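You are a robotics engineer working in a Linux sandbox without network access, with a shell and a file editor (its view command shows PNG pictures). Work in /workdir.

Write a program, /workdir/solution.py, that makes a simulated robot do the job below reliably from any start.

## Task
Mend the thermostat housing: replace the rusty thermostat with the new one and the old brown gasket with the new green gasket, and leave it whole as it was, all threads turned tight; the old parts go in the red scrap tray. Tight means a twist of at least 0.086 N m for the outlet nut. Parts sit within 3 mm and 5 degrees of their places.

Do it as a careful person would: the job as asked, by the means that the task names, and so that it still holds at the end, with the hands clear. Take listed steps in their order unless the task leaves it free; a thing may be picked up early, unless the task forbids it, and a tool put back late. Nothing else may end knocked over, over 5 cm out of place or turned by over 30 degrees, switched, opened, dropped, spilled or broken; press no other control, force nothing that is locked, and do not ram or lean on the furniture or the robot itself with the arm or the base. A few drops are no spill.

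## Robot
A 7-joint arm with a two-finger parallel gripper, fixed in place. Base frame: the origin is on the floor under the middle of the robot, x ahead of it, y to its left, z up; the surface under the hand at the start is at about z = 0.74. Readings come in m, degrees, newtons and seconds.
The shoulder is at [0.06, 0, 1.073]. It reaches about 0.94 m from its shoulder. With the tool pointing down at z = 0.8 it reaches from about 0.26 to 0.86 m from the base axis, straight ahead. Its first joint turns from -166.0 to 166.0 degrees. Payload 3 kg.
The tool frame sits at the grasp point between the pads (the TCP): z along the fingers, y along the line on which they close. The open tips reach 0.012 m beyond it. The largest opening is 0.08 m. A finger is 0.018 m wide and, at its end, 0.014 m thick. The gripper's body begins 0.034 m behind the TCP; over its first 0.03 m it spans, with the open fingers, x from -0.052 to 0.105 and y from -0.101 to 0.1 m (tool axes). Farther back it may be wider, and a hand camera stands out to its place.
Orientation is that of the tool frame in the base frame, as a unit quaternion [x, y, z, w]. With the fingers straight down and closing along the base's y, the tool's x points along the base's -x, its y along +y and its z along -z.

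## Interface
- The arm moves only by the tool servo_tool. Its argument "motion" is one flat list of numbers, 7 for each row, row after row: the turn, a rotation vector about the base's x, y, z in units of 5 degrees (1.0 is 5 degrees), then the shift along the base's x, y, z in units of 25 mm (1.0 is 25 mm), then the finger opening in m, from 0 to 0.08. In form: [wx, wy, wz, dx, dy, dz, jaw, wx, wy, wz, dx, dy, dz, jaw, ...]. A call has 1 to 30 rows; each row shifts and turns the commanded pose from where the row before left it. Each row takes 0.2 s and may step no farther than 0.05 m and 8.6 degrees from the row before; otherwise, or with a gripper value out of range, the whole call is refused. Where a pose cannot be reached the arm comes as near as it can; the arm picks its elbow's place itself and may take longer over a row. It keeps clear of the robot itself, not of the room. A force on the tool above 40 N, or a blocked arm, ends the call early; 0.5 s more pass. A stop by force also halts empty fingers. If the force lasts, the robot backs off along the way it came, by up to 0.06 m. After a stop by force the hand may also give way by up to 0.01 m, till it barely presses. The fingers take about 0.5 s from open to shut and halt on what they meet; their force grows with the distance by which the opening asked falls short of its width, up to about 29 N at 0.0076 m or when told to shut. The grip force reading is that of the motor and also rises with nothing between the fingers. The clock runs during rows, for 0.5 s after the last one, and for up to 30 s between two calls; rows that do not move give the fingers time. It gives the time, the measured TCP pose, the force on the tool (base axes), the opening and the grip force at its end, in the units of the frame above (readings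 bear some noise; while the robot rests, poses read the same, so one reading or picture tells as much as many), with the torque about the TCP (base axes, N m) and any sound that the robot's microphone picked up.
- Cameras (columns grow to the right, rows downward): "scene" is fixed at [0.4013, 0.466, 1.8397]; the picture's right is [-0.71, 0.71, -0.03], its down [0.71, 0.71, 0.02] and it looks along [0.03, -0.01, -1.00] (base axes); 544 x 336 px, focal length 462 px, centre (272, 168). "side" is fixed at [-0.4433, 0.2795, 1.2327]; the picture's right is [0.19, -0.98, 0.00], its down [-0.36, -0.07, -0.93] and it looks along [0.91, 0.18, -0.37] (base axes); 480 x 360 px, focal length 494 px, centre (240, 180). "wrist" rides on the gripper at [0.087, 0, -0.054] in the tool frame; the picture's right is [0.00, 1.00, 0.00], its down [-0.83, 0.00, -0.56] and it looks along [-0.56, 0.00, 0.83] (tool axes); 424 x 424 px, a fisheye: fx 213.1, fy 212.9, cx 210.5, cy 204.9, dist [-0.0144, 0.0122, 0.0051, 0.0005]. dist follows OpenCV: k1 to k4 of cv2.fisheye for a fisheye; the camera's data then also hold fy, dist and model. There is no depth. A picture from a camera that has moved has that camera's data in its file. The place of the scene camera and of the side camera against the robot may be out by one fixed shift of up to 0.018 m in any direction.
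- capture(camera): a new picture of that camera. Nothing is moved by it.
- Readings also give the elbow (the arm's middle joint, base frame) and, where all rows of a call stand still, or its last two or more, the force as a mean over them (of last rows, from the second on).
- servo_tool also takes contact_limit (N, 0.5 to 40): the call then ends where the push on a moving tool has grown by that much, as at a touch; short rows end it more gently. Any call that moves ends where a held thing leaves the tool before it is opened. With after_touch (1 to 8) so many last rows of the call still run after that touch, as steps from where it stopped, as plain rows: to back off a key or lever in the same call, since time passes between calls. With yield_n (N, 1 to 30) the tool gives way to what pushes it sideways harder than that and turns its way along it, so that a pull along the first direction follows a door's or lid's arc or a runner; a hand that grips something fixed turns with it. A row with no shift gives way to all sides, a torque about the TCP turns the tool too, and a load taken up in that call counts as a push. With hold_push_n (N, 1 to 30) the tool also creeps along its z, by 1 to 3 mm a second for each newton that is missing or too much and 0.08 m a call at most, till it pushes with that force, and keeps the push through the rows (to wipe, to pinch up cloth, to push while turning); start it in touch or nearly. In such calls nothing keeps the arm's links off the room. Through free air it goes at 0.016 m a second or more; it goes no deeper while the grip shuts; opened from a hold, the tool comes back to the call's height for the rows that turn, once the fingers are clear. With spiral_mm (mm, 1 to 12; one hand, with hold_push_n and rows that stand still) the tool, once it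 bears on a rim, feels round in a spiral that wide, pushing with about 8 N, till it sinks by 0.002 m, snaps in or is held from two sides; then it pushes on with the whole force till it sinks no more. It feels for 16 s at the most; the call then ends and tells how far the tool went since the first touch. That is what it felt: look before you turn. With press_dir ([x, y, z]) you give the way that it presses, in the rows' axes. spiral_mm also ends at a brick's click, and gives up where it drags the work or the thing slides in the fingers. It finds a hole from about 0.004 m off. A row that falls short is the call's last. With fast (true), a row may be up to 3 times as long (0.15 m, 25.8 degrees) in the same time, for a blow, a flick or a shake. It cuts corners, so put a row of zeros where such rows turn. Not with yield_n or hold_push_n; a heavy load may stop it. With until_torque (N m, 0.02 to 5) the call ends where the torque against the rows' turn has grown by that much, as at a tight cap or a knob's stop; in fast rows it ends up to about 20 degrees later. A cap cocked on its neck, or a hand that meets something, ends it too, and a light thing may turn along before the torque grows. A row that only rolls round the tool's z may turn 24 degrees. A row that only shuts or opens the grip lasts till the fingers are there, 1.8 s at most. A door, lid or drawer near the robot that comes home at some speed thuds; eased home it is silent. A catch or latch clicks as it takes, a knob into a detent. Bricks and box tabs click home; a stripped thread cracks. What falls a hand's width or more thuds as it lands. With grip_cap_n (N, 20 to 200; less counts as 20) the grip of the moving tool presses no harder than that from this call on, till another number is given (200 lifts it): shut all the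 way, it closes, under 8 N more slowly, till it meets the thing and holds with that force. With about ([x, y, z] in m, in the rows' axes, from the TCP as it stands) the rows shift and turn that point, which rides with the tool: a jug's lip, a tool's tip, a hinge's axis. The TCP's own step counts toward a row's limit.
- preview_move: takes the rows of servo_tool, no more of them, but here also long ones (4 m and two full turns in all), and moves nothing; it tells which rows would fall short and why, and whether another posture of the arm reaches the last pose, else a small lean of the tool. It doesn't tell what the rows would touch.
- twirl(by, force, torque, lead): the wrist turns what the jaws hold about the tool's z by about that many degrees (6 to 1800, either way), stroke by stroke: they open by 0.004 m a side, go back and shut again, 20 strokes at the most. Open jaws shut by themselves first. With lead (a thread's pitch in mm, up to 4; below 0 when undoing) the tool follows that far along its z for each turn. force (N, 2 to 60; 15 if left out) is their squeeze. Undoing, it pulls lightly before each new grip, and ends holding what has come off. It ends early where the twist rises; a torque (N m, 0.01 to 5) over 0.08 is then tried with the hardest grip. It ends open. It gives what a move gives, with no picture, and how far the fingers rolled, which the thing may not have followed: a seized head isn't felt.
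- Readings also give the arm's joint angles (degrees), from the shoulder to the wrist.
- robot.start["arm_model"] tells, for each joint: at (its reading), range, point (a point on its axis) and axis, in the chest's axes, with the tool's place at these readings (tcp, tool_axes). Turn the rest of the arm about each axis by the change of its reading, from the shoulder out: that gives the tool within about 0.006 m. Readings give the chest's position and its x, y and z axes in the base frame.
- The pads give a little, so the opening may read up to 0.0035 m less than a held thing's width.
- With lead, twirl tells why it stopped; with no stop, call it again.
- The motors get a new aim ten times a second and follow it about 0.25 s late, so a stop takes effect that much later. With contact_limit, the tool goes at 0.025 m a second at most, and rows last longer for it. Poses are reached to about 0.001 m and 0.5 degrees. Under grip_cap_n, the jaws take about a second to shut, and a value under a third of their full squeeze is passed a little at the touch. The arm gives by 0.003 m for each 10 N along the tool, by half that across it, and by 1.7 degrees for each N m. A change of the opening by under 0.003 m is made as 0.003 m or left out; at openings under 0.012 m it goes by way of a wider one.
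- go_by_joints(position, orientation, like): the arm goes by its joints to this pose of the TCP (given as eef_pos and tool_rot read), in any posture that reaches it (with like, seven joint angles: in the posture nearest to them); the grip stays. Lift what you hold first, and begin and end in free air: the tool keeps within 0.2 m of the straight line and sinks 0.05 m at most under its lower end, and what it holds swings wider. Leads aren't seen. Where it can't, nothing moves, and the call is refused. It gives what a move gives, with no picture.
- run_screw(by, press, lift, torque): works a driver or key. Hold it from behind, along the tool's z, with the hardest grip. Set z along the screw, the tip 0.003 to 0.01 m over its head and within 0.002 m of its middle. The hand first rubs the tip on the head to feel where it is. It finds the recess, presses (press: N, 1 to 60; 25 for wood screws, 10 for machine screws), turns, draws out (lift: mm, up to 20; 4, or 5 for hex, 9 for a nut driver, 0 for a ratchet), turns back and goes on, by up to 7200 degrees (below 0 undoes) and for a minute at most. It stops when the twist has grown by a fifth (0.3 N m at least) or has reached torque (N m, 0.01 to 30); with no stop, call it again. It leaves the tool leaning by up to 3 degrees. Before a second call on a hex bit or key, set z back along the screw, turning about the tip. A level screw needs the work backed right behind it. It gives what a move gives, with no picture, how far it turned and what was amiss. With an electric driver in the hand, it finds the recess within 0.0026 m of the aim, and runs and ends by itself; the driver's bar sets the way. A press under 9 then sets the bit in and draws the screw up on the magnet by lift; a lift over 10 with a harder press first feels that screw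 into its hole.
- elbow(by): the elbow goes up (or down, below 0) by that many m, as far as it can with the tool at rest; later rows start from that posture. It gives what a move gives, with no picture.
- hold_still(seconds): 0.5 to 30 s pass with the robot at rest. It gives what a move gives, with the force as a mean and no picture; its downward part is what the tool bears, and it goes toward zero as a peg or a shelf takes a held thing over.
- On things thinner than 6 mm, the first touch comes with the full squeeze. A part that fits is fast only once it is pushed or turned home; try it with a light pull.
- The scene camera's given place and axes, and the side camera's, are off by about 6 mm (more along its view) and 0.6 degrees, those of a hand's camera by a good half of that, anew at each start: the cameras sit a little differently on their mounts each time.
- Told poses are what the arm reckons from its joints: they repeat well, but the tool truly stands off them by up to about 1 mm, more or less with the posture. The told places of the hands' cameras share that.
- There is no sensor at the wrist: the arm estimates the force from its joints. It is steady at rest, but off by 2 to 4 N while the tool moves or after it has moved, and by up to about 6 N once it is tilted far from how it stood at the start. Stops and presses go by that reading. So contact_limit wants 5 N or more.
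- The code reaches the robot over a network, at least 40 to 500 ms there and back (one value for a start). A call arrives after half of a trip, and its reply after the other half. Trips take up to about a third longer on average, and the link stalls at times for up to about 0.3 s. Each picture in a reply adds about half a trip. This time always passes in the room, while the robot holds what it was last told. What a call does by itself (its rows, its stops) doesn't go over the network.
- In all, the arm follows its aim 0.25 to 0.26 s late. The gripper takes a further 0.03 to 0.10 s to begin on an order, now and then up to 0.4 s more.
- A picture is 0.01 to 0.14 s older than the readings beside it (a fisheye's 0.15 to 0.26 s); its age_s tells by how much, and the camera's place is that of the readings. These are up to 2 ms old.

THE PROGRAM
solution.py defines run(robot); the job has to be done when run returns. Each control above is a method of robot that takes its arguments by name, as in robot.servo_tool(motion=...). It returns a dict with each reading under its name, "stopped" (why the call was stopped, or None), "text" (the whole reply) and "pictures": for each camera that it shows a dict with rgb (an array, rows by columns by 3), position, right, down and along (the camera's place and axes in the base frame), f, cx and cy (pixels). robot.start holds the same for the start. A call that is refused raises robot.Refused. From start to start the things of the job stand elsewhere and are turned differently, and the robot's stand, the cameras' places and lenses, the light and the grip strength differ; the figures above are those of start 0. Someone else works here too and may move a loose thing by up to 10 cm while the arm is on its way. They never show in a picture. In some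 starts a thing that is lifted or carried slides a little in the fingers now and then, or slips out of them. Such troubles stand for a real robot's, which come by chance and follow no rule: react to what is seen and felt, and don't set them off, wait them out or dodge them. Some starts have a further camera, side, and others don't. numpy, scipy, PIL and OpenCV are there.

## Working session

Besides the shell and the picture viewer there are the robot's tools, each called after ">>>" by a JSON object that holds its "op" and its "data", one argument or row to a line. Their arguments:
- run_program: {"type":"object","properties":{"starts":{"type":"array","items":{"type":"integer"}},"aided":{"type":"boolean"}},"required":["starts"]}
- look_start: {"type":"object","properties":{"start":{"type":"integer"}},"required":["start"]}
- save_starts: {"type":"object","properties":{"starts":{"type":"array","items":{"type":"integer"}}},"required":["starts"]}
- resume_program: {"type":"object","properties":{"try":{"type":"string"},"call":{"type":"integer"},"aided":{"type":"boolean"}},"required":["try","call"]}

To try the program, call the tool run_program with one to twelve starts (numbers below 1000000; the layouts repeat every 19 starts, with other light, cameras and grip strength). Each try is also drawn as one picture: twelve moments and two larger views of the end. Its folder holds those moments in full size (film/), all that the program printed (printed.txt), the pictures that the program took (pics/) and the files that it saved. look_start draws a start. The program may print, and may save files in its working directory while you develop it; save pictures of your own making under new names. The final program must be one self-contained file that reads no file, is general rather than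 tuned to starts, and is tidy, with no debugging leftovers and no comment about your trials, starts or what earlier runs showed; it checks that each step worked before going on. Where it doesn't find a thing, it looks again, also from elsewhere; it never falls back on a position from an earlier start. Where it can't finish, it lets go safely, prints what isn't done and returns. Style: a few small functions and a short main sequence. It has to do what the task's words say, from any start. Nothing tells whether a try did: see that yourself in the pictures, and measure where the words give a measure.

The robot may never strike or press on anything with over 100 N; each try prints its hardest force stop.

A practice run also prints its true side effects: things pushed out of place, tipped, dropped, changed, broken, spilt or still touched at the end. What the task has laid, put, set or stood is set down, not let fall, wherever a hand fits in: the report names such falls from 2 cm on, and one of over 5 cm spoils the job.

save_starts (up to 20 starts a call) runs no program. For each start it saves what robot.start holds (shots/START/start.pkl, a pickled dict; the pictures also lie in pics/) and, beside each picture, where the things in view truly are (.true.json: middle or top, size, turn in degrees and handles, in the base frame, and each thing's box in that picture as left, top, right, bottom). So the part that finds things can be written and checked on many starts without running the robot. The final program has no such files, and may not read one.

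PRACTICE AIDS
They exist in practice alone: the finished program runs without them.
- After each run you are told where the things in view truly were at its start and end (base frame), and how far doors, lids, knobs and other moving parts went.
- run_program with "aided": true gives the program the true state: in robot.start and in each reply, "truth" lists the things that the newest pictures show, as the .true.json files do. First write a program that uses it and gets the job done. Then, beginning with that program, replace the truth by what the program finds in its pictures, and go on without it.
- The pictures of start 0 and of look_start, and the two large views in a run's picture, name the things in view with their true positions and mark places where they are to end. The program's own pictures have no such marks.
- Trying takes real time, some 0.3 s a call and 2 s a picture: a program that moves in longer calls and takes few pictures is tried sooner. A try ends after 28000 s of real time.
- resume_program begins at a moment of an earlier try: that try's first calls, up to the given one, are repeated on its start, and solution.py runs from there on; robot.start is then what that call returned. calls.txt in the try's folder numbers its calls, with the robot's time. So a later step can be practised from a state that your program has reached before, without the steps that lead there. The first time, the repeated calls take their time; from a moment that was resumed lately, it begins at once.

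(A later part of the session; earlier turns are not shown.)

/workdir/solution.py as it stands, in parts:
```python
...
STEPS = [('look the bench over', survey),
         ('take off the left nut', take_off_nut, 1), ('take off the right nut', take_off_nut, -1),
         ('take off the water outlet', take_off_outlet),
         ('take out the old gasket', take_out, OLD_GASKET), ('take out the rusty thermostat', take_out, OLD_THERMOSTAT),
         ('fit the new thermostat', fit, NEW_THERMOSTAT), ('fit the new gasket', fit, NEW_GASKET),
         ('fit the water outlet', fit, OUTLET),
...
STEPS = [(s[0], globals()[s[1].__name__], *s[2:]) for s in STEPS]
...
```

View /workdir/runs/040_start66/film.png

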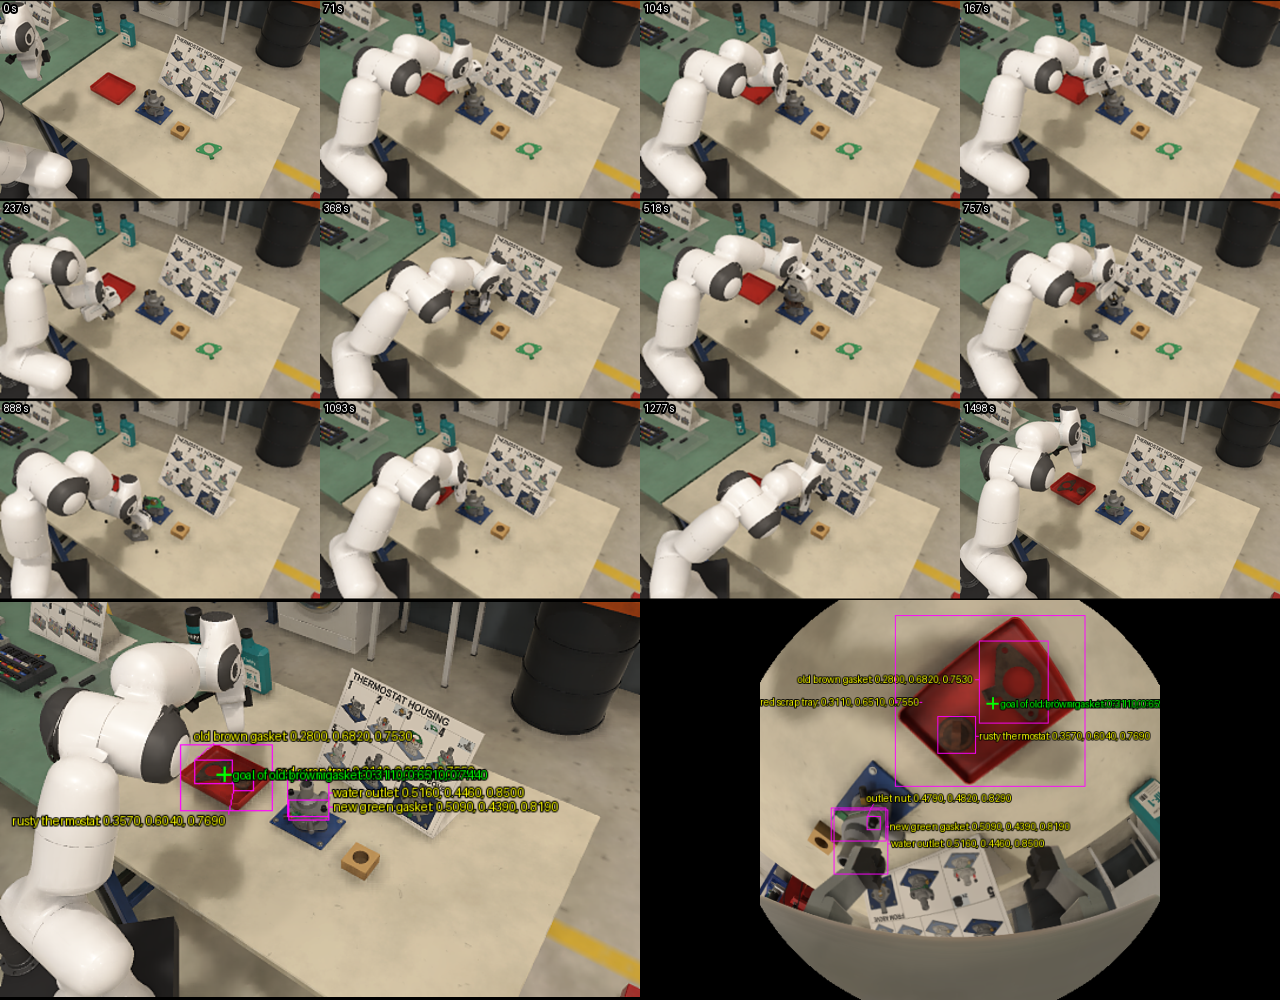

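```bash
cd /workdir && cat src/a_geom.py src/b_vision.py
```

```text
import contextlib
import itertools

import cv2
import numpy as np
from scipy import ndimage
from scipy.spatial import ConvexHull, cKDTree
from scipy.spatial.transform import Rotation as Rot

MM = 0.001
UP = np.array([0.0, 0.0, 1.0])


# ---------------------------------------------------------------- geometry

def frame(xyz=(0, 0, 0), yaw=0.0, pitch=0.0, spin=0.0):
    """A pose (4 x 4): turned by yaw about z, by pitch about the new y and by spin about the new z."""
    pose = np.eye(4)
    pose[:3, :3] = Rot.from_euler('ZYZ', [yaw, pitch, spin], degrees=True).as_matrix()
    pose[:3, 3] = xyz
    return pose


def nudged(pose, by):
    """The pose shifted by by[:3] and turned about its own origin by by[3:] (degrees), in outer axes."""
    out = pose.copy()
    out[:3, :3] = cv2.Rodrigues(np.radians(by[3:6]))[0] @ pose[:3, :3]
    out[:3, 3] += by[:3]
    return out


def moved(pose, shift):
    out = pose.copy()
    out[:3, 3] += shift
    return out


def raised(pose, height):
    return moved(pose, height * UP)


def inverse(pose):
    out = np.eye(4)
    out[:3, :3], out[:3, 3] = pose[:3, :3].T, -pose[:3, 3] @ pose[:3, :3]
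    return out


def apply(pose, points):
    return np.asarray(points) @ pose[:3, :3].T + pose[:3, 3]


def unit(vectors):
    return vectors / np.maximum(np.linalg.norm(vectors, axis=-1, keepdims=True), 1e-12)


def bearing(vector):
    return np.degrees(np.arctan2(vector[1], vector[0]))


def heading(degrees):
    return np.array([np.cos(np.radians(degrees)), np.sin(np.radians(degrees)), 0.0])


def wrap(angle, period=360.0):
    return (angle + period / 2) % period - period / 2


def tilt(pose):
    return np.degrees(np.arccos(np.clip(pose[2, 2], -1, 1)))


def apart(one, other):
    """The distance between the origins of two poses."""
    return np.linalg.norm(one[:3, 3] - other[:3, 3])


def lathe(*profile, at=(0, 0), sides=32):
    """Points on circles, each given as (radius, height) in mm."""
    turn = np.arange(sides) * 2 * np.pi / sides
    return MM * np.vstack([np.c_[at[0] + r * np.cos(turn), at[1] + r * np.sin(turn), np.full(sides, z)]
                           for r, z in profile])


def box(xs, ys, zs):
    return MM * np.array([(x, y, z) for x in xs for y in ys for z in zs], float)


class Solid:
    """A convex body, given by points that span it."""

    def __init__(self, *points):
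        self.points = np.vstack(points)
        flat = np.linalg.matrix_rank(self.points - self.points[0], tol=1e-7) < 3
        self.planes = None if flat else np.unique(ConvexHull(self.points).equations.round(6), axis=0)
        self.middle = (self.points.min(axis=0) + self.points.max(axis=0)) / 2
        self.radius = np.linalg.norm(self.points - self.middle, axis=1).max()

    def distance(self, points):
        """How far outside the body each point lies (a lower bound near its corners)."""
        return (points @ self.planes[:, :3].T + self.planes[:, 3]).max(axis=1)

    def entry(self, eye, points):
        """Where the ray from the eye through each point enters the body, as a share of the way to that point."""
        if self.planes is None:
            return np.full(len(points), np.inf)
        start = self.planes[:, :3] @ eye + self.planes[:, 3] + 0.05 * MM
        slope = (points - eye) @ self.planes[:, :3].T
        where = -start / np.where(np.abs(slope) < 1e-12, 1e-12, slope)
        enter = np.where(slope < 0, where, 0).max(axis=1)
        return np.where(enter < np.where(slope >= 0, where, np.inf).min(axis=1), enter, np.inf)

    def rim(self, eye, spacing):
        """Points round the body's outline as seen from the eye, and the way it runs at each."""
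        look = unit(self.middle - eye)
        across = unit(np.cross(look, np.eye(3)[np.abs(look).argmin()]))
        rays = self.points - eye
        flat = np.c_[rays @ across, rays @ np.cross(look, across)] / np.maximum(rays @ look, 1e-4)[:, None]
        corners = self.points[cv2.convexHull(flat.astype(np.float32), returnPoints=False)[:, 0]]
        sides = np.roll(corners, -1, axis=0) - corners
        sights = unit(corners - eye)
        ends = np.r_[0, np.cumsum(np.linalg.norm(np.roll(sights, -1, axis=0) - sights, axis=1))]
        count = max(int(ends[-1] / spacing), 8)
        marks = (np.arange(count) + 0.5) * ends[-1] / count
        side = np.searchsorted(ends, marks) - 1
        points = corners[side] + sides[side] * ((marks - ends[side]) / np.diff(ends)[side])[:, None]
        return points, unit(sides[side])


# ---------------------------------------------------------------- pictures

class View:
    """A picture with its camera. Colours are held as shares of the table's colour."""

    def __init__(self, picture, mount=np.zeros(6), hand=None, gap=0.0):
        rgb = picture['rgb'].astype(np.float32)
        self.colour = rgb / table_colour(rgb)
        self.told = np.eye(4)
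        self.told[:3, :3] = Rot.from_matrix(np.c_[picture['right'], picture['down'], picture['along']]).as_matrix()
        self.told[:3, 3] = picture['position']
        self.focal = np.array([picture['f'], picture.get('fy', picture['f'])])
        self.centre = np.array([picture['cx'], picture['cy']])
        self.dist = np.array(picture['dist'], float) if picture.get('model') == 'fisheye' else None
        self.pose = self.mounted(mount)
        self.hand, self.gap = hand, gap
        self.fingers = [] if hand is None else fingers(hand, gap, FINGER_SHADOW)
        red, green, blue = np.moveaxis(cv2.GaussianBlur(self.colour, (0, 0), 1.0), 2, 0)
        light = (red + green + blue) / 3 + 0.01
        self.tones = light, (blue - red) / light, (green - red) / light
        grid = np.dstack(np.meshgrid(np.arange(light.shape[1]), np.arange(light.shape[0])))
        self.open = self.shows(grid) & ~self.covered(self.fingers)

    def mounted(self, mount):
        return self.told @ nudged(np.eye(4), mount)

    def pixels(self, points):
        """Where points given in the camera's frame show in the picture."""
        if self.dist is None:
            return self.centre + self.focal * points[:, :2] / np.maximum(points[:, 2:], 1e-6)
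        radius = np.maximum(np.hypot(points[:, 0], points[:, 1]), 1e-12)
        angle = np.minimum(np.arctan2(radius, points[:, 2]), 1.6)
        bent = angle * np.polyval([*self.dist[::-1], 1.0], angle ** 2)
        return self.centre + self.focal * points[:, :2] * (bent / radius)[:, None]

    def project(self, points):
        return self.pixels(apply(inverse(self.pose), points))

    def on_level(self, pixel, height):
        """The point at that height which shows at this pixel."""
        flat = (np.asarray(pixel, float) - self.centre) / self.focal
        if self.dist is not None:
            flat = cv2.fisheye.undistortPoints(flat[None, None], np.eye(3), self.dist)[0, 0]
        ray = self.pose[:3, :3] @ [*flat, 1.0]
        return self.pose[:3, 3] + ray * (height - self.pose[2, 3]) / min(ray[2], -1e-3)

    def shows(self, pixels):
        """Whether pixels lie in the picture, inside the lens's circle and clear of the hand's body."""
        inside = ((pixels > 3) & (pixels < np.array(self.colour.shape[1::-1]) - 4)).all(axis=-1)
        if self.dist is None:
            return inside
        across, down = np.moveaxis(pixels - self.centre, -1, 0)
        return inside & (np.hypot(across, down) < 218) & (down < 146 - across ** 2 / 900)

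    def blocked(self, points, screens):
        """For each point, the share of the way from the camera at which one of the placed solids is first met."""
        first = np.full(len(points), np.inf)
        for body, pose in screens:
            local = inverse(pose)
            first = np.minimum(first, body.entry(apply(local, self.pose[:3, 3]), apply(local, points)))
        return first

    def covered(self, screens):
        """The pixels that show these placed solids, and a narrow border round them."""
        mask = np.zeros(self.colour.shape[:2], np.uint8)
        for body, pose in screens:
            rim, _ = body.rim(apply(inverse(pose), self.pose[:3, 3]), 0.02)
            cv2.fillPoly(mask, [np.rint(self.project(apply(pose, rim))).astype(np.int32)], 1)
        return cv2.dilate(mask, np.ones((5, 5))) > 0

    def sample(self, pixels):
        spots = pixels.reshape(-1, 2).T[::-1]
        layers = [ndimage.map_coordinates(self.colour[..., i], spots, order=1, mode='nearest') for i in range(3)]
        return np.stack(layers, axis=-1).reshape(*pixels.shape[:-1], 3)

    def mask(self, test):
        """The pixels whose brightness, blueness and greenness (both against red) pass the test."""
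        return test(*self.tones) & self.open


def table_colour(rgb):
    """The colour of the lit table, whose tint is the commonest among the bright and faintly warm ones."""
    pixels = cv2.blur(rgb, (5, 5))[::3, ::3].reshape(-1, 3) + 1
    tint = np.log(pixels[:, [0, 2]] / pixels[:, 1:2])
    near = (pixels.sum(axis=1) > 180) & (np.abs(tint[:, 0]) < 0.2) & (np.abs(tint[:, 1] + 0.22) < 0.25)
    if near.sum() < 100:
        return np.percentile(pixels, 75, axis=0)
    for _ in range(3):
        off = np.linalg.norm(tint - np.median(tint[near], axis=0), axis=1)
        near &= off <= np.percentile(off[near], 70)
    return np.percentile(pixels[near], 70, axis=0)


class Outline:
    """Solids whose common outline shows as a step in `shade`, a mix of red, green and blue that is higher inside.

    Solids without a shade show no useful edge; they only hide others.
    """

    def __init__(self, shade, *solids):
        self.shade, self.solids = shade, solids


def edge_points(view, shape, to_camera, screens):
    """Points on a shape's outlines: in its frame, in the picture, their outward normals and shades.

    Only those that show are given; the last value counts the hidden ones too.
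    """
    eye = inverse(to_camera)[:3, 3]
    found = []
    for outline in shape:
        if outline.shade is None:
            continue
        for solid in outline.solids:
            rim, way = solid.rim(eye, 2.5 / view.focal[0])
            keep = np.ones(len(rim), bool)
            for other in shape:
                for body in other.solids:
                    if body is not solid:
                        keep &= body.entry(eye, rim) > (9 if other is outline else 0.99)
            found.append(np.c_[rim, way, np.tile(outline.shade, (len(rim), 1))][keep])
    points, ways, shades = np.hsplit(np.vstack(found), 3)
    seen = apply(to_camera, points)
    pixels = view.pixels(seen)
    way = unit(view.pixels(apply(to_camera, points + 1e-5 * ways)) - pixels)
    shown = view.shows(pixels) & (view.blocked(apply(view.pose, seen), screens) > 0.97)
    return points[shown], pixels[shown], np.c_[way[:, 1], -way[:, 0]][shown], shades[shown], len(shown)


def find_edges(view, pixels, normals, shades, reach):
    """How far outward of each pixel the step in shade lies, and how far that finding can be trusted (0 to 1)."""
    offsets = np.arange(-reach - 3, reach + 3.1, 0.5)
    line = (view.sample(pixels[:, None] + offsets[:, None] * normals[:, None]) * shades[:, None]).sum(axis=2)
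    slope = -7 * ndimage.gaussian_filter1d(line, 1.6, axis=1, order=1)[:, 5:-5]
    offsets = offsets[5:-5]
    peak = np.zeros(slope.shape, bool)
    peak[:, 1:-1] = (slope[:, 1:-1] >= slope[:, :-2]) & (slope[:, 1:-1] > slope[:, 2:])
    most = np.where(peak, slope * np.exp(-0.5 * (offsets / reach) ** 2), -9).argmax(axis=1).clip(1, len(offsets) - 2)
    rows = np.arange(len(most))
    left, top, right = slope[rows, most - 1], slope[rows, most], slope[rows, most + 1]
    fine = (0.25 * (left - right) / np.minimum(left - 2 * top + right, -1e-9)).clip(-0.25, 0.25)
    return offsets[most] + fine, np.where(peak[rows, most], (top - 0.08) / 0.2, 0).clip(0, 1)


def fit_edges(sights, spread, reaches=(8, 5, 3, 2, 2)):
    """Find the numbers that lay shapes on their edges in pictures.

    A sight is (view, shape, function from the numbers to the shape's pose in the camera, screens).
    `spread` tells how far from zero each number is likely to be. Returns the numbers and the match:
    the share of the visible outline that lies on an edge.
    """
    spread = np.asarray(spread, float)
    free = np.flatnonzero(spread)
    numbers = np.zeros(len(spread))
    for reach in reaches:
        marks, trust, whole = [], [], 0
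        for view, shape, place, screens in sights:
            points, pixels, normals, shades, count = edge_points(view, shape, place(numbers), screens)
            offset, sure = find_edges(view, pixels, normals, shades, reach)
            marks.append((view, place, points, pixels + offset[:, None] * normals, normals))
            trust.extend(sure)
            whole += count

        def misses(trial):
            return np.concatenate([((view.pixels(apply(place(trial), points)) - edges) * normals).sum(axis=1)
                                   for view, place, points, edges, normals in marks])

        miss = misses(numbers)
        slopes = 1e3 * np.stack([misses(numbers + 1e-3 * np.diag(spread)[i]) - miss for i in free], axis=1)
        step = np.zeros(len(free))
        for width in np.geomspace(reach, max(reach / 4, 0.8), 5):
            weight = trust / (1 + ((miss + slopes @ step) / width) ** 2) ** 2 / max(reach / 2, 1) ** 2
            step = -np.linalg.solve(slopes.T @ (slopes * weight[:, None]) + np.eye(len(free)),
                                    slopes.T @ (weight * miss) + numbers[free] / spread[free])
        numbers[free] += step * spread[free]
    return numbers, (trust * np.exp(-0.5 * (miss + slopes @ step) ** 2)).sum() / max(len(miss) + 3, 0.6 * whole)


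def track(shape, pose, views, spread, screens=(), reaches=(8, 5, 3, 2, 2), axes=None):
    """Move a pose onto the shape's edges in the views, by about `spread` (mm along and degrees about the axes).

    Returns the match and the new pose.
    """
    axes = frame(pose[:3, 3]) if axes is None else axes
    local = inverse(axes) @ pose
    sights = [(view, shape, lambda by, seen=inverse(view.pose) @ axes: seen @ nudged(np.eye(4), by) @ local,
               [*view.fingers, *screens]) for view in views]
    by, match = fit_edges(sights, np.multiply(spread, [MM, MM, MM, 1, 1, 1]), reaches)
    return match, axes @ nudged(np.eye(4), by) @ local


def best(matches):
    return max(matches, key=lambda entry: entry[0])


def colour_share(view, colour, pose, solids, holes=()):
    """How much of the solids in that pose, less their holes, the view shows in this colour."""
    whole, gaps = [view.covered([(solid, pose) for solid in group]) for group in (solids, holes)]
    area = whole & ~gaps & view.open
    return (view.mask(colour) & area).sum() / (area.sum() + 20)


def coloured(thing, pose, views):
    """From 0 to 1: whether the thing's colour shows in some view where the thing would be in that pose."""
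    return min(max(colour_share(view, thing.colour, pose, thing.bulk, thing.holes) for view in views) / 0.3, 1)


def blobs(thing, view, level, screens):
    """The middles of patches that could be the thing by colour and size: clear of known things, whole, or dark only."""
    mask = cv2.morphologyEx(view.mask(thing.colour).astype(np.uint8), cv2.MORPH_CLOSE, np.ones((3, 3)))
    found = []
    for pixels in (mask * ~view.covered(screens), mask, mask * (view.tones[0] < 0.25)):
        _, _, stats, middles = cv2.connectedComponentsWithStats(pixels)
        for (_, _, width, height, area), middle in zip(stats[1:], middles[1:]):
            size = thing.radius * view.focal[0] / np.linalg.norm(view.on_level(middle, level) - view.pose[:3, 3])
            fits = area > max(0.12 * size ** 2, 5) and 0.5 * size < max(width, height) < 5 * size
            if fits and all(np.linalg.norm(middle - other) > 0.3 * size for other in found):
                found.append(middle)
    return found


def guesses(thing, view, pixel, level, yaw=0.0):
    """For each way in which the thing can lie on that level, the pose near the pixel that suits the picture best."""
    centre = view.on_level(pixel, level + thing.middle[2])
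    size = thing.radius * view.focal[0] / np.linalg.norm(centre - view.pose[:3, 3])
    blur = max(0.05 * size, 1.0)
    smooth = cv2.GaussianBlur(view.colour, (0, 0), blur)
    slopes = -3 * blur * np.stack([np.gradient(smooth, axis=1), np.gradient(smooth, axis=0)], axis=-1)
    steps = np.arange(-0.6 * size, 0.6 * size, 1.3 * blur)
    shifts = np.dstack(np.meshgrid(steps, steps)).reshape(-1, 2)
    for poses in thing.lies:
        top = (0.0, None)
        for turned in poses:
            pose = frame(yaw=yaw) @ turned
            height = level + apply(pose, thing.middle)[2]
            pose[:3, 3] += view.on_level(pixel, height) - apply(pose, thing.middle)
            _, pixels, normals, shades, _ = edge_points(view, thing.marks, inverse(view.pose) @ pose, view.fingers)
            some = slice(None, None, len(pixels) // 60 + 1)
            spots = np.rint(pixels[some, None] + shifts).astype(int).clip(0, np.array(smooth.shape[1::-1]) - 1)
            steps_up = np.einsum('psca,pc,pa->ps', slopes[spots[..., 1], spots[..., 0]], shades[some], normals[some])
            score = steps_up.clip(0, 0.5).sum(axis=0) / (len(spots) + 5)
            if score.max() > top[0]:
                pose[:3, 3] += view.on_level(pixel + shifts[score.argmax()], height) - apply(pose, thing.middle)
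                top = (score.max(), pose)
        if top[0] > 0.1:
            yield top[1]


def askew(points, signs, views, masks, centre, reach):
    """Poses within reach of the centre, turned any way, that lay points on the views' masks (sign 1) or beside them."""
    random = np.random.default_rng(0)
    depths = [ndimage.distance_transform_edt(~mask) - ndimage.distance_transform_edt(mask) for mask in masks]
    turns, spots = Rot.random(8000, random), centre + random.uniform(-1, 1, (8000, 3)) * reach
    for scale in np.geomspace(1, 0.04, 40):
        turns = Rot.concatenate([turns, Rot.from_rotvec(random.normal(0, 0.4 * scale, spots.shape)) * turns])
        spots = np.vstack([spots, spots + random.normal(0, 0.02 * scale, spots.shape)])
        laid = (points @ turns.inv().as_matrix() + spots[:, None]).reshape(-1, 3)
        misses = [ndimage.map_coordinates(depth, view.project(laid).T[::-1], order=0, cval=99)
                  for view, depth in zip(views, depths)]
        costs = (np.reshape(misses, (len(views), 2, -1, len(points))) * signs).clip(0, 3 + 20 * scale).sum(axis=(0, 3))
        keep = costs.argmin(axis=0) * costs.shape[1] + np.arange(costs.shape[1])
        keep = keep[costs.min(axis=0).argsort()[:int(0.87 * len(keep))]]
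        turns, spots = turns[keep], spots[keep]
    return [nudged(np.eye(4), np.r_[spot, turn]) for spot, turn in zip(spots, turns.as_rotvec(degrees=True))]
```

```bash
cd /workdir && cat src/c_shapes.py
```

```text
# ---------------------------------------------------------------- the things
# Sizes are in mm. A thing's frame has its origin in the middle of its underside and z up when it stands as it
# should. On the housing x points away from the gasket's tab and y along the line through the studs.

DARK, BROWN, GREY = np.array([-0.7, -0.7, -0.7]), np.array([-2.6, 1.2, -0.6]), np.array([-4.5, -0.3, 3.7])
GREEN, BLUE, RED = np.array([-2.5, 2.5, 0.0]), np.array([-2.0, 0.0, 2.0]), np.array([2.0, -2.0, 0.0])
BLACK = np.array([-0.2, -0.2, -2.4])  # stands out from the blue plate too
STUD_Y, STUD_TOP, FLANGE_TOP = 52, 94, 70
LEANS = 20  # degrees of tilt up to which a thing counts as standing


class Thing:
    """What a thing looks like, the room it takes, and the ways it can lie, each as (pitch, spins, yaws).

    It looks the same when turned by `period`. It counts as found where its `marks`, the clearest of its outlines,
    match better than `sure`. Its colour does not show in its `holes`.
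    """

    def __init__(self, name, shape, colour, ways, bulk=None, period=180, sure=0.55, marks=None, holes=()):
        self.name, self.shape, self.colour, self.period, self.sure = name, shape, colour, period, sure
        self.marks, self.holes = marks or shape, holes
        self.bulk = bulk or [solid for outline in shape for solid in outline.solids if solid.planes is not None]
        self.points = np.vstack([solid.points for solid in self.bulk])
        self.middle = (self.points.min(axis=0) + self.points.max(axis=0)) / 2
        self.radius = np.abs(self.points - self.middle).max()
        self.lies = [[self.resting(frame(yaw=yaw, pitch=pitch, spin=spin), 0.0) for yaw in yaws for spin in spins]
                     for pitch, spins, yaws in ways]

    def foot(self, pose):
        """The height of the thing's lowest point."""
        return apply(pose, self.points)[:, 2].min()

    def resting(self, pose, level):
        return raised(pose, level - self.foot(pose))


def flange(low, high):
    return Solid(lathe((36, low), (36, high)), *[lathe((12, low), (12, high), at=(0, y)) for y in (STUD_Y, -STUD_Y)])


def pipe(radius, length, height, yaw):
    return Solid(apply(frame((0, 0, height * MM), yaw, 90), lathe((radius, 0), (radius, length), sides=12)))


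def gasket(name, shade, colour):
    holes = [Solid(lathe((24.6, 2)))] + [Solid(lathe((4.6, 2), at=(0, y))) for y in (STUD_Y, -STUD_Y)]
    sheet = Outline(shade, flange(1, 2.6), Solid(box((-57, -30), (-8.7, 8.7), (1, 2.6))),
                    Solid(box((-57, -54.3), (-8.7, 8.7), (0, 17.5))))
    return Thing(name, [sheet, *[Outline(-shade, hole) for hole in holes]], colour,
                 [(0, [0], range(0, 360, 8)), (-170.5, [0], range(0, 360, 8))], period=360, sure=0.45, holes=holes)


def stencil(thing):
    """Points in the plane of a gasket's sheet, with signs: 1 for those on it and -1 for those just beside it."""
    grid = box(range(-52, 46, 7), range(-70, 71, 7), [1.8])
    out = np.maximum(np.min([solid.distance(grid) for solid in thing.bulk], axis=0), 0.0246 - np.hypot(*grid[:, :2].T))
    keep = (out < 0) | (out > 0.003) & (out < 0.012)
    return grid[keep], -np.sign(out[keep])


def thermostat(name, new):
    ring = Solid(lathe((25.8, 26.8), (26.8, 27.8), (26.8, 29.7), (25.8, 30.7)))
    cage = Solid(lathe((6, 0), (13, 4), (17, 26), sides=12))
    valve = Solid(lathe((17.3, 30.8), (16, 34.4)))
    bridge = [Solid(box((s * 22, s * 20.5), (-6, 6), [31]), box((s * 9.5, s * 8), (-6, 6), [51])) for s in (1, -1)]
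    bridge.append(Solid(box((-9.5, 9.5), (-6, 6), (49.5, 51))))
    ways = [(0, [0], [0]), (61, [0], range(0, 360, 15)), (135, [0], range(0, 360, 15))]
    if new:
        marks = [Outline(DARK, ring), Outline(-BLUE, valve), Outline(None, cage)]
        return Thing(name, [*marks, Outline(0.8 * BLUE, *bridge)], is_brass_or_steel, ways, sure=0.6, marks=marks)
    shape = [Outline(BROWN, ring), Outline(None, cage, Solid(lathe((14, 31), (6, 50), sides=12)))]
    return Thing(name, shape, is_brown, ways, [ring, cage, *bridge])


def nut(name):
    body = Outline(BLACK, Solid(lathe((8.3, 0), (8.3, 1.6), sides=24)), Solid(lathe((7.4, 0), (7.4, 11.8), sides=6)))
    return Thing(name, [body], lambda light, blue, green: (light < 0.24) & (np.abs(blue) < 0.6),
                 [(0, [0], range(0, 60, 12)), (100, [30], range(0, 360, 15)), (180, [0], range(0, 60, 12))], period=60)


def is_brown(light, blue, green):
    return (light < 0.48) & (green > -0.7) & (blue + green < -0.2)


def is_green(light, blue, green):
    return (green > 0.4) & (green > blue)


def is_grey(light, blue, green):
    return (light < 0.85) & (light > 0.25) & (blue > 0.05) & (blue < 0.4) & (np.abs(green) < 0.15)


def is_brass_or_steel(light, blue, green):
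    return ((light < 0.45) | (blue < -0.3) | (blue > 0.05)) & (blue < 0.4) & (np.abs(green) < 0.45)


def is_brass(light, blue, green):
    return (blue < -0.6) & (green > 0.4 * blue)


def is_table(light, blue, green):
    return (light > 0.4) & (blue < 0.04) & (blue > -0.17) & (np.abs(green + 0.04) < 0.09)


PLATE = Solid(box((-59.2, 59.2), (-84, 84), (0, 6.9)))
BOLTS = [Solid(lathe((8, 6.9), (8, 7.7), (6, 12.5), at=(x, y), sides=20)) for x in (46.9, -46.9) for y in (71.8, -71.8)]
CASTING = [flange(7, 14), Solid(lathe((31, 14), (31, 60), sides=16)), flange(60, FLANGE_TOP), pipe(16, 80, 38, 0),
           pipe(7, 58, 36, -135), pipe(8, 62, 36, 135),
           *[Solid(lathe((4, FLANGE_TOP), (4, STUD_TOP), at=(0, y), sides=12)) for y in (STUD_Y, -STUD_Y)]]
HOUSING = Thing('housing', [Outline(BLUE, PLATE), *[Outline(-BLUE, bolt) for bolt in BOLTS], Outline(None, *CASTING)],
                lambda light, blue, green: (blue > 0.55) & (blue > green + 0.3), [(0, [0], range(0, 180, 8))])
OUTLET = Thing('water outlet',
               [Outline(GREY, flange(0, 10.2), Solid(lathe((26.3, 10), (26.3, 24), (17, 34.4))),
                        Solid(lathe((17, 34), (17, 70))), Solid(lathe((17, 64.3), (18.5, 70), (17, 74)))),
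                Outline(DARK, Solid(lathe((13.2, 74.1))))],
               is_grey, [(0, [0], range(0, 180, 8)), (106, [-25, 0, 25], range(0, 360, 10))], sure=0.45)
GASKETS = OLD_GASKET, NEW_GASKET = gasket('old gasket', BROWN, is_brown), gasket('new gasket', GREEN, is_green)
OLD_THERMOSTAT, NEW_THERMOSTAT = thermostat('rusty thermostat', False), thermostat('new thermostat', True)
NUTS = {1: nut('left nut'), -1: nut('right nut')}
TRAY_CORNERS = [lathe((9.5, 0), (11.7, 28.3), at=(x, y), sides=16) for x in (68, -68) for y in (98, -98)]
TRAY = Thing('scrap tray', [Outline(RED, Solid(*TRAY_CORNERS))],
             lambda light, blue, green: (green < -0.9) & (blue < -0.9), [(0, [0], range(0, 180, 8))],
             [Solid(box((-80, 80), (-110, 110), (0, 4)))]
             + [Solid(box((s * 74, s * 80), (-110, 110), (0, 30))) for s in (1, -1)]
             + [Solid(box((-80, 80), (s * 104, s * 110), (0, 30))) for s in (1, -1)])
REST = Thing('thermostat rest',
             [Outline(-BLUE, Solid(box((-35, 35), (-35, 35), (0, 32)))), Outline(DARK, Solid(lathe((20, 32.1))))],
             lambda light, blue, green: (blue < -0.3) & (green > -0.45), [(0, [0], range(0, 90, 8))])
LEAFLET_STAND = Solid(box((0, 193), (-210, 210), [0]), box([135], (-210, 210), [265]))
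LEAFLET = Thing('leaflet', [Outline(None, LEAFLET_STAND)], None, [])

SEATS = {OLD_THERMOSTAT: frame((0, 0, 0.040), 90), NEW_THERMOSTAT: frame((0, 0, 0.040), 90),
         OLD_GASKET: frame((0, 0, 0.070)), NEW_GASKET: frame((0, 0, 0.070)), OUTLET: frame((0, 0, 0.073)),
         **{part: frame((0, side * STUD_Y * MM, 0.083)) for side, part in NUTS.items()}}
TWINS = {OLD_GASKET: [NEW_GASKET], NEW_GASKET: [OLD_GASKET], OLD_THERMOSTAT: [NEW_THERMOSTAT],
         NEW_THERMOSTAT: [OLD_THERMOSTAT], **{NUTS[side]: [NUTS[-side], OUTLET] for side in NUTS}}
LOOK_ALIKES = {NEW_THERMOSTAT: [frame(yaw=spin) for spin in range(0, 180, 20)],
               **dict.fromkeys(GASKETS, [frame((0, 0, flip * 3.6 * MM), yaw, flip * 180)
                                         for flip in (0, 1) for yaw in (0, 180)])}
SEATED_OUTLET = Outline(None, *[Solid(apply(SEATS[OUTLET], body.points)) for body in OUTLET.bulk])
ASSEMBLY = Thing('housing', [*HOUSING.shape, SEATED_OUTLET], HOUSING.colour, [(0, [0], range(0, 360, 8))], [PLATE])

# The hand in the tool's frame; a finger's y counts from the face of its pad.
PAD = [Outline(DARK, Solid(box((-10, 10), (0.1, 8.7), (-4.5, 8.3))))]
FINGER = [Solid(box((-9, 9), (0, 14), (-7, 12))),
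          Solid(box((-10, 10), (7, 15), [-5]), box((-10, 10), (17, 28), (-24, -35)))]
FINGER_SHADOW = [Solid(box((-11, 11), (-1, 15), (-6, 10))), FINGER[1]]
HAND = [Solid(box((-18, 18), (-101, 101), [-34]), box((-32, 32), (-104, 104), (-50, -110))),
        Solid(box((-53, -20), (-35, 35), (-44, -100))),
        Solid(box([105], (-23, 23), [-41]), box([69], (-23, 23), [-65]),
              box((83, 120), (-23, 23), [-85]), box([119], (-23, 23), [-61])),
        Solid(box((20, 90), (-20, 20), (-72, -110))),
        Solid(lathe((55, -110), (65, -280), sides=12))]
```

```bash
cd /workdir && cat src/e_bench.py
```

```text
# ---------------------------------------------------------------- the bench

def surface_points(solid, spacing):
    """Points along the lines between a body's corners."""
    points = [solid.points]
    for start, end in itertools.combinations(solid.points, 2):
        points.append(np.linspace(start, end, int(np.linalg.norm(end - start) / spacing) + 2))
    points = np.vstack(points)
    points = points[solid.distance(points) > -0.5 * MM]
    return points[np.unique(np.round(points / (spacing / 2)), axis=0, return_index=True)[1]]


SKIN = {solid: surface_points(solid, min(solid.radius / 6, 0.03 if solid is HAND[-1] else 0.012))
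        for solid in HAND + FINGER}


def distance(bodies, others):
    """The least distance between two sets of placed solids, up to 0.03 m."""
    least = 0.03
    if bodies and others:
        ours, theirs = [np.array([(*apply(pose, body.middle), body.radius) for body, pose in group])
                        for group in (bodies, others)]
        gaps = np.linalg.norm(ours[:, None, :3] - theirs[:, :3], axis=2) - ours[:, 3:] - theirs[:, 3]
        for i, j in np.argwhere(gaps < least):
            (one, here), (other, there) = bodies[i], others[j]
            across = inverse(there) @ here
            least = min(least, other.distance(apply(across, SKIN.get(one, one.points))).min(),
                        one.distance(apply(inverse(across), other.points)).min())
    return least


def lowest(bodies):
    return min(apply(pose, body.points)[:, 2].min() for body, pose in bodies)


def placed(thing, pose):
    return [(solid, pose) for solid in thing.bulk]


# Where the hand stands for pictures of the whole bench, as x, y and yaw against the housing.
STATIONS = [[(-0.07, 0, 0), (-0.05, 0.22, 0), (-0.05, -0.25, 0)], [(0, -0.15, 120), (0, 0.1, 150), (0, 0.1, -70)],
            [(-0.2, -0.2, 0), (-0.2, 0, 0), (-0.2, 0.2, 0)]]


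class Bench:
    """What is known of the bench: where each thing was last seen, what the hand holds, and how its camera sits."""

    GRID = 0.005

    def __init__(self, robot):
        self.arm = Arm(robot)
        self.mount = np.zeros(6)
        self.table = 0.74
        self.places = {}
        self.load = None
        self.failed = []
        self.corner, self.bare = None, None

    @property
    def housing(self):
        return self.places[HOUSING]

    def seat(self, part):
        return self.housing @ SEATS[part]

    def seated(self, part):
        """Whether the part was last seen in its place on the housing."""
        if part not in self.places:
            return False
        off = inverse(self.seat(part)) @ self.places[part]
        turned = wrap(bearing(off[:3, 0]), part.period)
        return np.linalg.norm(off[:3, 3]) < 0.003 and tilt(off) < 4 and abs(turned) < 5

    def bodies(self, *but):
        return [body for thing, pose in self.places.items() if thing not in but for body in placed(thing, pose)]

    def room(self, hand, gap, *but):
        """How much room the hand has in that pose. The fingers need less than its body, so theirs counts fourfold."""
        body, tips, others = [(solid, hand) for solid in HAND], fingers(hand, gap, FINGER), self.bodies(*but)
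        if lowest(tips) < self.table + 0.5 * MM:
            return 0.0
        return min(distance(body, others), lowest(body) - self.table, 4 * distance(tips, others))

    def passes(self, hand):
        """Whether the hand and its load can move through that pose well clear of everything."""
        part, _, grip = self.load or (None, None, None)
        bodies = [(solid, hand) for solid in HAND] + fingers(hand, self.arm.held_width or self.arm.jaw, FINGER)
        others = self.bodies(part)
        if part:
            bodies += placed(part, hand @ grip)
        elif HOUSING in self.places and not self.seated(OUTLET):
            others += placed(OUTLET, raised(self.seat(OUTLET), 0.005))
        return min(distance(bodies, others), lowest(bodies) - self.table) > (0.025 if part else 0.018)

    def travel(self, goal):
        """Go to the goal through the air: a load no higher than it need be, the empty hand over all loose things."""
        arm = self.arm
        arm.unwind(self.table + 0.36)
        path = [arm.within_reach(pose) for pose in arm.between(arm.aim, goal, 0.02, 7.5)]
        low = min(arm.aim[2, 3], goal[2, 3])
        if not self.load and np.linalg.norm((goal - arm.aim)[:2, 3]) > 0.03:
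            low = max(low, self.table + 0.11)
        bend = BEND_BACK if self.load and min(arm.posture(hand)[1] for hand in (arm.aim, goal)) < BEND else BEND
        columns = [[raised(pose, z - pose[2, 3]) for z in np.arange(low, self.table + 0.3, 0.005)] for pose in path]
        heights = np.array([next((hand[2, 3] for hand in column if arm.posture(hand)[1] > bend and self.passes(hand)),
                                 self.table + 0.3) for column in columns])
        heights = ndimage.maximum_filter1d(heights, 3)
        heights[0], heights[-1] = max(heights[0], arm.aim[2, 3]), max(heights[-1], goal[2, 3])
        heights = np.minimum(np.maximum.accumulate(heights), np.maximum.accumulate(heights[::-1])[::-1])
        for i in [*range(1, len(path)), *range(len(path) - 1, 0, -1)]:
            heights[i - 1:i + 1] = np.maximum(heights[i - 1:i + 1], heights[i - 1:i + 1].max() - 0.02)
        stops = [arm.within_reach(raised(pose, z - pose[2, 3])) for pose, z in zip(path, heights)] + [goal]
        arm.run([row for stop in stops for row in arm.rows(stop, turn=8.4)])

    def look(self, hand=None):
        if hand is not None:
            self.travel(hand)
        return View(self.arm.picture(), self.mount, self.arm.pose, self.arm.gap)

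    def overview(self, point, yaw, height=0.3):
        """A picture from high over a point, or from as near to it as the arm comes."""
        out = unit((point - self.arm.shoulder) * [1, 1, 0])
        for back in np.r_[np.arange(0, 0.4, 0.02), -np.arange(0, 0.2, 0.02)]:
            hand = hand_at([*(point - back * out)[:2], self.table + height], yaw)
            if self.arm.strain(hand) < np.inf and self.passes(hand):
                return self.look(hand)
        return self.look()

    def overviews(self, stations):
        yaw = bearing(self.housing[:3, 0])
        return [self.overview(apply(self.housing, (x, y, 0)), yaw + turn) for x, y, turn in stations]

    def cells(self, points):
        """The indices of points in the map of the bare table."""
        index = np.rint((np.asarray(points)[..., :2] - self.corner) / self.GRID).astype(int)
        return tuple(np.moveaxis(index.clip(0, len(self.bare) - 1), -1, 0))

    def map_table(self, views):
        """Note where any of the views shows bare table."""
        self.corner = self.housing[:2, 3] - 0.7
        steps = np.arange(0, 1.4, self.GRID)
        points = np.array([(*(self.corner + step), self.table) for step in itertools.product(steps, steps)])
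        bare = np.zeros(len(points), bool)
        for view in views:
            pixels = view.project(points)
            shown = view.shows(pixels)
            bare[shown] |= view.mask(is_table)[tuple(np.rint(pixels[shown]).astype(int).T[::-1])]
        patches = ndimage.label(ndimage.binary_opening(bare.reshape(len(steps), -1), iterations=2))[0]
        self.bare = patches == np.bincount(patches[patches > 0]).argmax()

    def find_leaflet(self):
        """The leaflet's foot is a long straight edge behind the housing, with bare table before it and beside it."""
        span = np.linspace(-0.2, 0.2, 21)
        before = [(-0.008, y, 0) for y in span] + [(x, y, 0) for x in (0.01, 0.02, 0.03) for y in (-0.22, 0.22)]
        behind = [(x, y, 0) for x in (0.008, 0.04) for y in span]
        shifts = apply(self.housing, box(range(70, 400, 5), range(-400, 400, 10), [0]))
        most = 0.6
        for yaw in bearing(self.housing[:3, 0]) + np.arange(-44, 45, 2):
            clear, covered = [self.bare[self.cells(shifts[:, None] + apply(frame(yaw=yaw), points))].mean(axis=1)
                              for points in (before, behind)]
            score = clear - covered - 0.3 * np.linalg.norm(shifts - self.housing[:3, 3], axis=1) + 0.1
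            if score.max() > most:
                most, self.places[LEAFLET] = score.max(), frame(shifts[score.argmax()], yaw)

    def free_spots(self, part, near, space):
        """Points on the bare table with about that much space round them, each with a cost, the best first."""
        spots = apply(self.housing, box(range(-300, 160, 20), range(-440, 450, 20), [0]))
        spaces = self.GRID * ndimage.distance_transform_edt(self.bare)[self.cells(spots)]
        for thing, pose in self.places.items():
            if thing is not part and thing is not LEAFLET:
                rim = apply(pose, thing.points)[:, :2]
                keep_off = 0.03 if thing in (NEW_GASKET, NEW_THERMOSTAT) else 0.0
                spaces = np.minimum(spaces, cKDTree(rim).query(spots[:, :2])[0] - keep_off)
        costs = np.linalg.norm(spots - near, axis=1) + 5 * (space - spaces).clip(0)
        costs += 5 * (np.abs(np.linalg.norm((spots - self.arm.shoulder)[:, :2], axis=1) - 0.59) - 0.13).clip(0)
        return [(costs[i] - costs.min(), spots[i]) for i in costs.argsort()[:12] if spaces[i] > part.radius + 0.01]

    def sightings(self, thing, views, last=None, within=9.0, hunches=()):
        """The poses in which the views may show the thing, as (match, pose), the best first."""
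        screens = self.bodies(thing)
        starts = [*hunches] if last is None else [last]
        if thing in SEATS:
            starts.append(self.seat(thing))
        yaw = 0.0 if last is None else bearing(last[:3, 0])
        for view in views:
            for pixel in blobs(thing, view, self.table, screens):
                for level in self.levels(view, pixel, screens):
                    point = view.on_level(pixel, level)
                    if np.hypot(*point[:2]) < 1.1 and (last is None or apart(frame(point), last) < within):
                        starts += guesses(thing, view, pixel, level, yaw)
        found = []
        for start in starts:
            showing = [view for view in views if view.shows(view.project(apply(start, [thing.middle])))[0]]
            if not showing:
                continue
            rise, lean = (1, 1) if len(showing) == 1 else (5, 8 if tilt(start) > 5 else 3)
            if thing in (TRAY, REST):
                rise = lean = 0
            match, pose = track(thing.marks, start, showing, (8, 8, rise, lean, lean, 8), screens, (7, 4, 2, 2))
            match *= coloured(thing, pose, showing)
            if thing.foot(pose) > self.table - 0.008 and not self.mistaken(thing, pose, showing):
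                found.append((match + 0.03 * (start is last) - 0.05 * (len(views) - len(showing)), pose))
        return sorted(found, key=lambda entry: -entry[0])

    def mistaken(self, thing, pose, views):
        """Whether that sighting is rather of something like the thing, or of the thing turned over.

        The casting is as grey as the outlet. The outlet's bore and the caps halfway up the casting are as dark as
        a nut. The new thermostat's ring looks the same from both sides, but its brass valve does not show from below.
        """
        if thing is OUTLET:
            return distance(placed(OUTLET, pose), placed(HOUSING, self.housing)) < -0.006
        middle = apply(pose, thing.middle)
        if thing in NUTS.values() and 0.03 < middle[2] - self.table < 0.068:
            return True
        below = [view for view in views if unit(view.pose[:3, 3] - middle) @ pose[:3, 2] < -0.25]
        if thing is NEW_THERMOSTAT and any(colour_share(view, is_brass, pose, thing.bulk[:1]) > 0.03 for view in below):
            return True
        return any(np.hypot(*(apply(self.places[twin], twin.middle) - middle)[:2]) < 0.012
                   for twin in TWINS.get(thing, ()) if twin in self.places)

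    def levels(self, view, pixel, screens):
        """The heights on which something seen at this pixel may rest: the table, or what stands in the way."""
        point = view.on_level(pixel, self.table)[None]
        leaflet = placed(LEAFLET, self.places[LEAFLET]) if LEAFLET in self.places else []
        if view.blocked(point, leaflet + view.fingers)[0] < 0.93:
            return []
        rise = (view.pose[2, 3] - self.table) * max(1 - view.blocked(point, screens)[0], 0)
        return [self.table, self.table + rise] if rise > 0.006 else [self.table + rise]

    def propped(self, thing, views, near):
        """Guesses at how a gasket may lean or hang on something near that point."""
        rusty = placed(OLD_THERMOSTAT, self.places[OLD_THERMOSTAT])[:1] if OLD_THERMOSTAT in self.places else []
        masks = [ndimage.binary_opening(view.mask(thing.colour) & ~view.covered(rusty), np.ones((3, 3)))
                 for view in views]
        return askew(*stencil(thing), views, masks, [*near[:2], self.table + 0.05], [0.12, 0.12, 0.05])

    def viewpoints(self, thing, pose):
        """Two poses of the hand from which its camera sees the thing from near by and from different sides."""
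        middle, top = apply(pose, thing.middle), apply(pose, thing.points)[:, 2].max()
        low, crown = max(top, self.table + 0.065), [*middle[:2], top] + box((-6, 6), (-6, 6), [0])
        out = middle - self.arm.shoulder
        options = []
        for turn in range(-90, 181, 30):
            offsets = itertools.product((0.03, 0.05, 0.08, 0.12, 0.16), (0, 0.04, 0.08, 0.14))
            for cost, lift, back in sorted((z + x * (2.5 if abs(turn) > 30 else 0.6), z, x) for z, x in offsets):
                hand = hand_at([*(middle[:2] - back * unit(out[:2])), low + lift], bearing(out) + turn)
                if self.arm.strain(hand) < np.inf and self.passes(hand):
                    eye = apply(hand, (0.087, 0, -0.054))
                    hidden = any(body.entry(apply(inverse(at), eye), apply(inverse(at), crown)).min() < 0.9
                                 for body, at in self.bodies(thing) + fingers(hand, self.arm.jaw, FINGER))
                    options.append((cost + 0.2 * hidden + 2e-4 * abs(turn - self.arm.twist(self.arm.aim)), turn, hand))
                    break
        if not options:
            return []
        first = min(options, key=lambda option: option[0])
        second = min(options, key=lambda option: option[0] + 2e-3 * max(90 - abs(option[1] - first[1]), 0))
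        return [first[2], second[2]]

    def inspect(self, thing, pose, trust=0.0):
        """Look at the thing closely from two sides and follow it if it has moved. None if it is not about there.

        Right at the given pose its match may fall short by `trust`.
        """
        for bonus in (trust, 0, 0):
            self.places[thing] = pose
            views = [self.look(hand) for hand in self.viewpoints(thing, pose)]
            match, seen = (self.sightings(thing, views, pose, 0.06) + [(0, pose)])[0]
            if thing in LOOK_ALIKES and match > thing.sure - 0.2:
                others = [track(thing.shape, seen @ other, views, (1, 1, 2, 3, 3, 10), self.bodies(thing), (4, 2, 2))
                          for other in LOOK_ALIKES[thing]]
                better, seen = max(others, key=lambda entry: entry[0] - 0.02 * (tilt(entry[1]) > 90))
                match = max(match, better * coloured(thing, seen, views))
            if match + bonus * (apart(seen, pose) < 0.006) > thing.sure and apart(seen, pose) < 0.04:
                self.places[thing] = self.squared(thing, seen, pose)
                return self.places[thing]
            if match > thing.sure:
                pose = seen
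                continue
            match, pose = (self.sightings(thing, views[-1:], pose, 0.2) + [(0, pose)])[0]
            if match < thing.sure - 0.1:
                break
        del self.places[thing]
        return None

    def squared(self, thing, pose, last):
        """Of the thing's look-alike turns take that nearest the last, and set it level if it stands so."""
        middle, plate = apply(pose, thing.middle), apply(self.housing, PLATE.points)[:, 2].max()
        over_plate = PLATE.distance(apply(inverse(self.housing), [[*middle[:2], plate]]))[0] < MM
        if thing in NUTS.values() and over_plate:
            pose = thing.resting(pose, max(thing.foot(pose), plate))
        yaw = bearing(pose[:3, 0])
        like = bearing(last[:3, 0]) + wrap(yaw - bearing(last[:3, 0]), thing.period)
        if tilt(pose) > min(LEANS, 0.2 / thing.radius):
            return pose @ frame(yaw=like - yaw) if tilt(pose) < LEANS else pose
        level = frame((0, 0, self.table if abs(pose[2, 3] - self.table) < 0.003 else pose[2, 3]), like)
        level[:2, 3] = (middle - apply(level, thing.middle))[:2]
        return level

    def find(self, thing):
        """The thing's pose: where it was last, or else where a search finds it."""
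        if thing not in self.places:
            return self.search(thing, self.housing[:3, 3])
        last = self.places[thing]
        self.arm.move(jaw=0.08 if self.room(self.arm.aim, 0.08) > 0.02 else None)
        pose = self.inspect(thing, last, 0.15)
        return self.search(thing, last[:3, 3]) if pose is None else pose

    def search(self, thing, near):
        """Look for the thing from above, first round a point and then all over the bench."""
        yaws = bearing(near - self.arm.shoulder) + np.array([0, 120, -70])
        for stations in [None, *STATIONS]:
            views = self.overviews(stations) if stations else [self.overview(near, yaw, 0.2) for yaw in yaws]
            tried, hunches = [], self.propped(thing, views, near) if thing in GASKETS else []
            for match, guess in self.sightings(thing, views, hunches=hunches):
                if match > thing.sure - 0.15 and len(tried) < 3 and all(apart(guess, other) > 0.03 for other in tried):
                    tried.append(guess)
                    if self.inspect(thing, guess, np.clip(match - thing.sure, 0, 0.12)) is not None:
                        return self.places[thing]
        raise Stuck(f'the {thing.name} was not found')


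def find_housing(bench):
    """Find the blue plate in the first pictures, or else by a sweep, and confirm it from above."""
    arm = bench.arm
    views = [View(picture) for picture in arm.robot.start['pictures'].values()]
    hints = [hint for view in views for hint in bench.sightings(ASSEMBLY, [view])]
    points = [pose[:3, 3] for match, pose in sorted(hints, key=lambda hint: -hint[0])[:2] if match > 0.35]
    for point in points + [0.65 * heading(yaw) for yaw in (45, 0, 90, -45, -90)]:
        out = bearing(point - arm.shoulder)
        for match, pose in bench.sightings(ASSEMBLY, [bench.overview(point - 0.07 * heading(out), out)])[:1]:
            if match > 0.45:
                out = bearing(pose[:3, 3] - arm.shoulder)
                return frame([*pose[:2, 3], bench.table], out + wrap(bearing(pose[:3, 0]) - out, 180))
    raise Stuck('the housing was not found')


def calibrate(bench, views):
    """Find the housing's pose and the camera's true place on the hand together, from the plate, nuts, neck and pads."""
    start = bench.housing
    marks = [(HOUSING.shape, np.eye(4), HOUSING), (OUTLET.shape[1:], SEATS[OUTLET], OUTLET),
             *[(part.shape, SEATS[part], part) for part in NUTS.values()]]
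    sights = []
    for i, view in enumerate(views):
        def camera(numbers, view=view):
            return inverse(view.mounted(numbers[6:12]))

        def housing(numbers, i=i):
            return nudged(start, numbers[:6] + np.r_[numbers[12 + 3 * i:15 + 3 * i], 0, 0, 0])

        sights += [(view, shape, lambda x, at=at, camera=camera, housing=housing: camera(x) @ housing(x) @ at,
                    view.fingers + bench.bodies(thing)) for shape, at, thing in marks]
        sights += [(view, pad, lambda x, at=at, camera=camera: camera(x) @ at, [])
                   for pad, at in fingers(view.hand, view.gap, [PAD])]
    spread = [0.01, 0.01, 0.002, 0, 0, 3] + [0.0035] * 3 + [0.35] * 3 + [0.2 * MM] * 3 * len(views)
    numbers, match = fit_edges(sights, spread, (14, 9, 5, 3, 2, 2))
    if match < 0.5:
        raise Stuck('the housing does not look as it should')
    bench.mount = numbers[6:12]
    for view in views:
        view.pose = view.mounted(bench.mount)
    return nudged(start, numbers[:6])


def survey(bench):
    """Find the housing exactly, the other things roughly, and where the table is bare."""
    def note(housing):
        bench.places[HOUSING], bench.table = housing, housing[2, 3]
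        bench.places.update({part: bench.seat(part) for part in (OLD_THERMOSTAT, OLD_GASKET, OUTLET, *NUTS.values())})

    bench.places.clear()
    note(find_housing(bench))
    bench.arm.move(jaw=0.03)
    wide = bench.overviews(STATIONS[0])
    bench.map_table(wide)
    bench.find_leaflet()
    close = [bench.look(bench.housing @ hand_at((0, y, 0.19), yaw, pitch))
             for y, yaw, pitch in ((0.03, -75, -10), (0, 0, 0), (-0.03, 90, -15), (0, 165, 0))]
    note(calibrate(bench, close + wide))
    bench.map_table(wide + close)
    bench.find_leaflet()
    for thing in (TRAY, REST, NEW_GASKET, NEW_THERMOSTAT):
        for match, pose in bench.sightings(thing, wide)[:1]:
            if match > thing.sure - 0.15:
                bench.places[thing] = bench.squared(thing, pose, pose)
    for thing in (TRAY, NEW_GASKET, NEW_THERMOSTAT):
        if thing not in bench.places:
            bench.find(thing)
    return True
```

```bash
cd /workdir && python - <<'P'
p='src/a_geom.py'; s=open(p).read()
if not s.startswith('"""'):
    s='''"""Mend the thermostat housing: swap its thermostat and gasket, scrap the old ones and tighten the outlet's nuts.

Things are found by laying their outlines on the edges in the hand camera's pictures. `run`, at the end of the file,
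goes through STEPS and repeats each of them until a look shows that its work is done.
"""
'''+s
open(p,'w').write(s)
P
cat src/[a-z]_*.py > solution.py && python -m py_compile solution.py && wc -l solution.py && awk 'length>120' solution.py | wc -l && grep -nE "open\(|pickle|truth|import " solution.py; python -m pyflakes solution.py 2>&1 | head; md5sum solution.py
```

```text
1712 solution.py
0
6:import contextlib
7:import itertools
9:import cv2
10:import numpy as np
11:from scipy import ndimage
12:from scipy.spatial import ConvexHull, cKDTree
13:from scipy.spatial.transform import Rotation as Rot
python3.13: No module named pyflakes
c9227ae516844e9ed8c5c359484c08b2  solution.py
```

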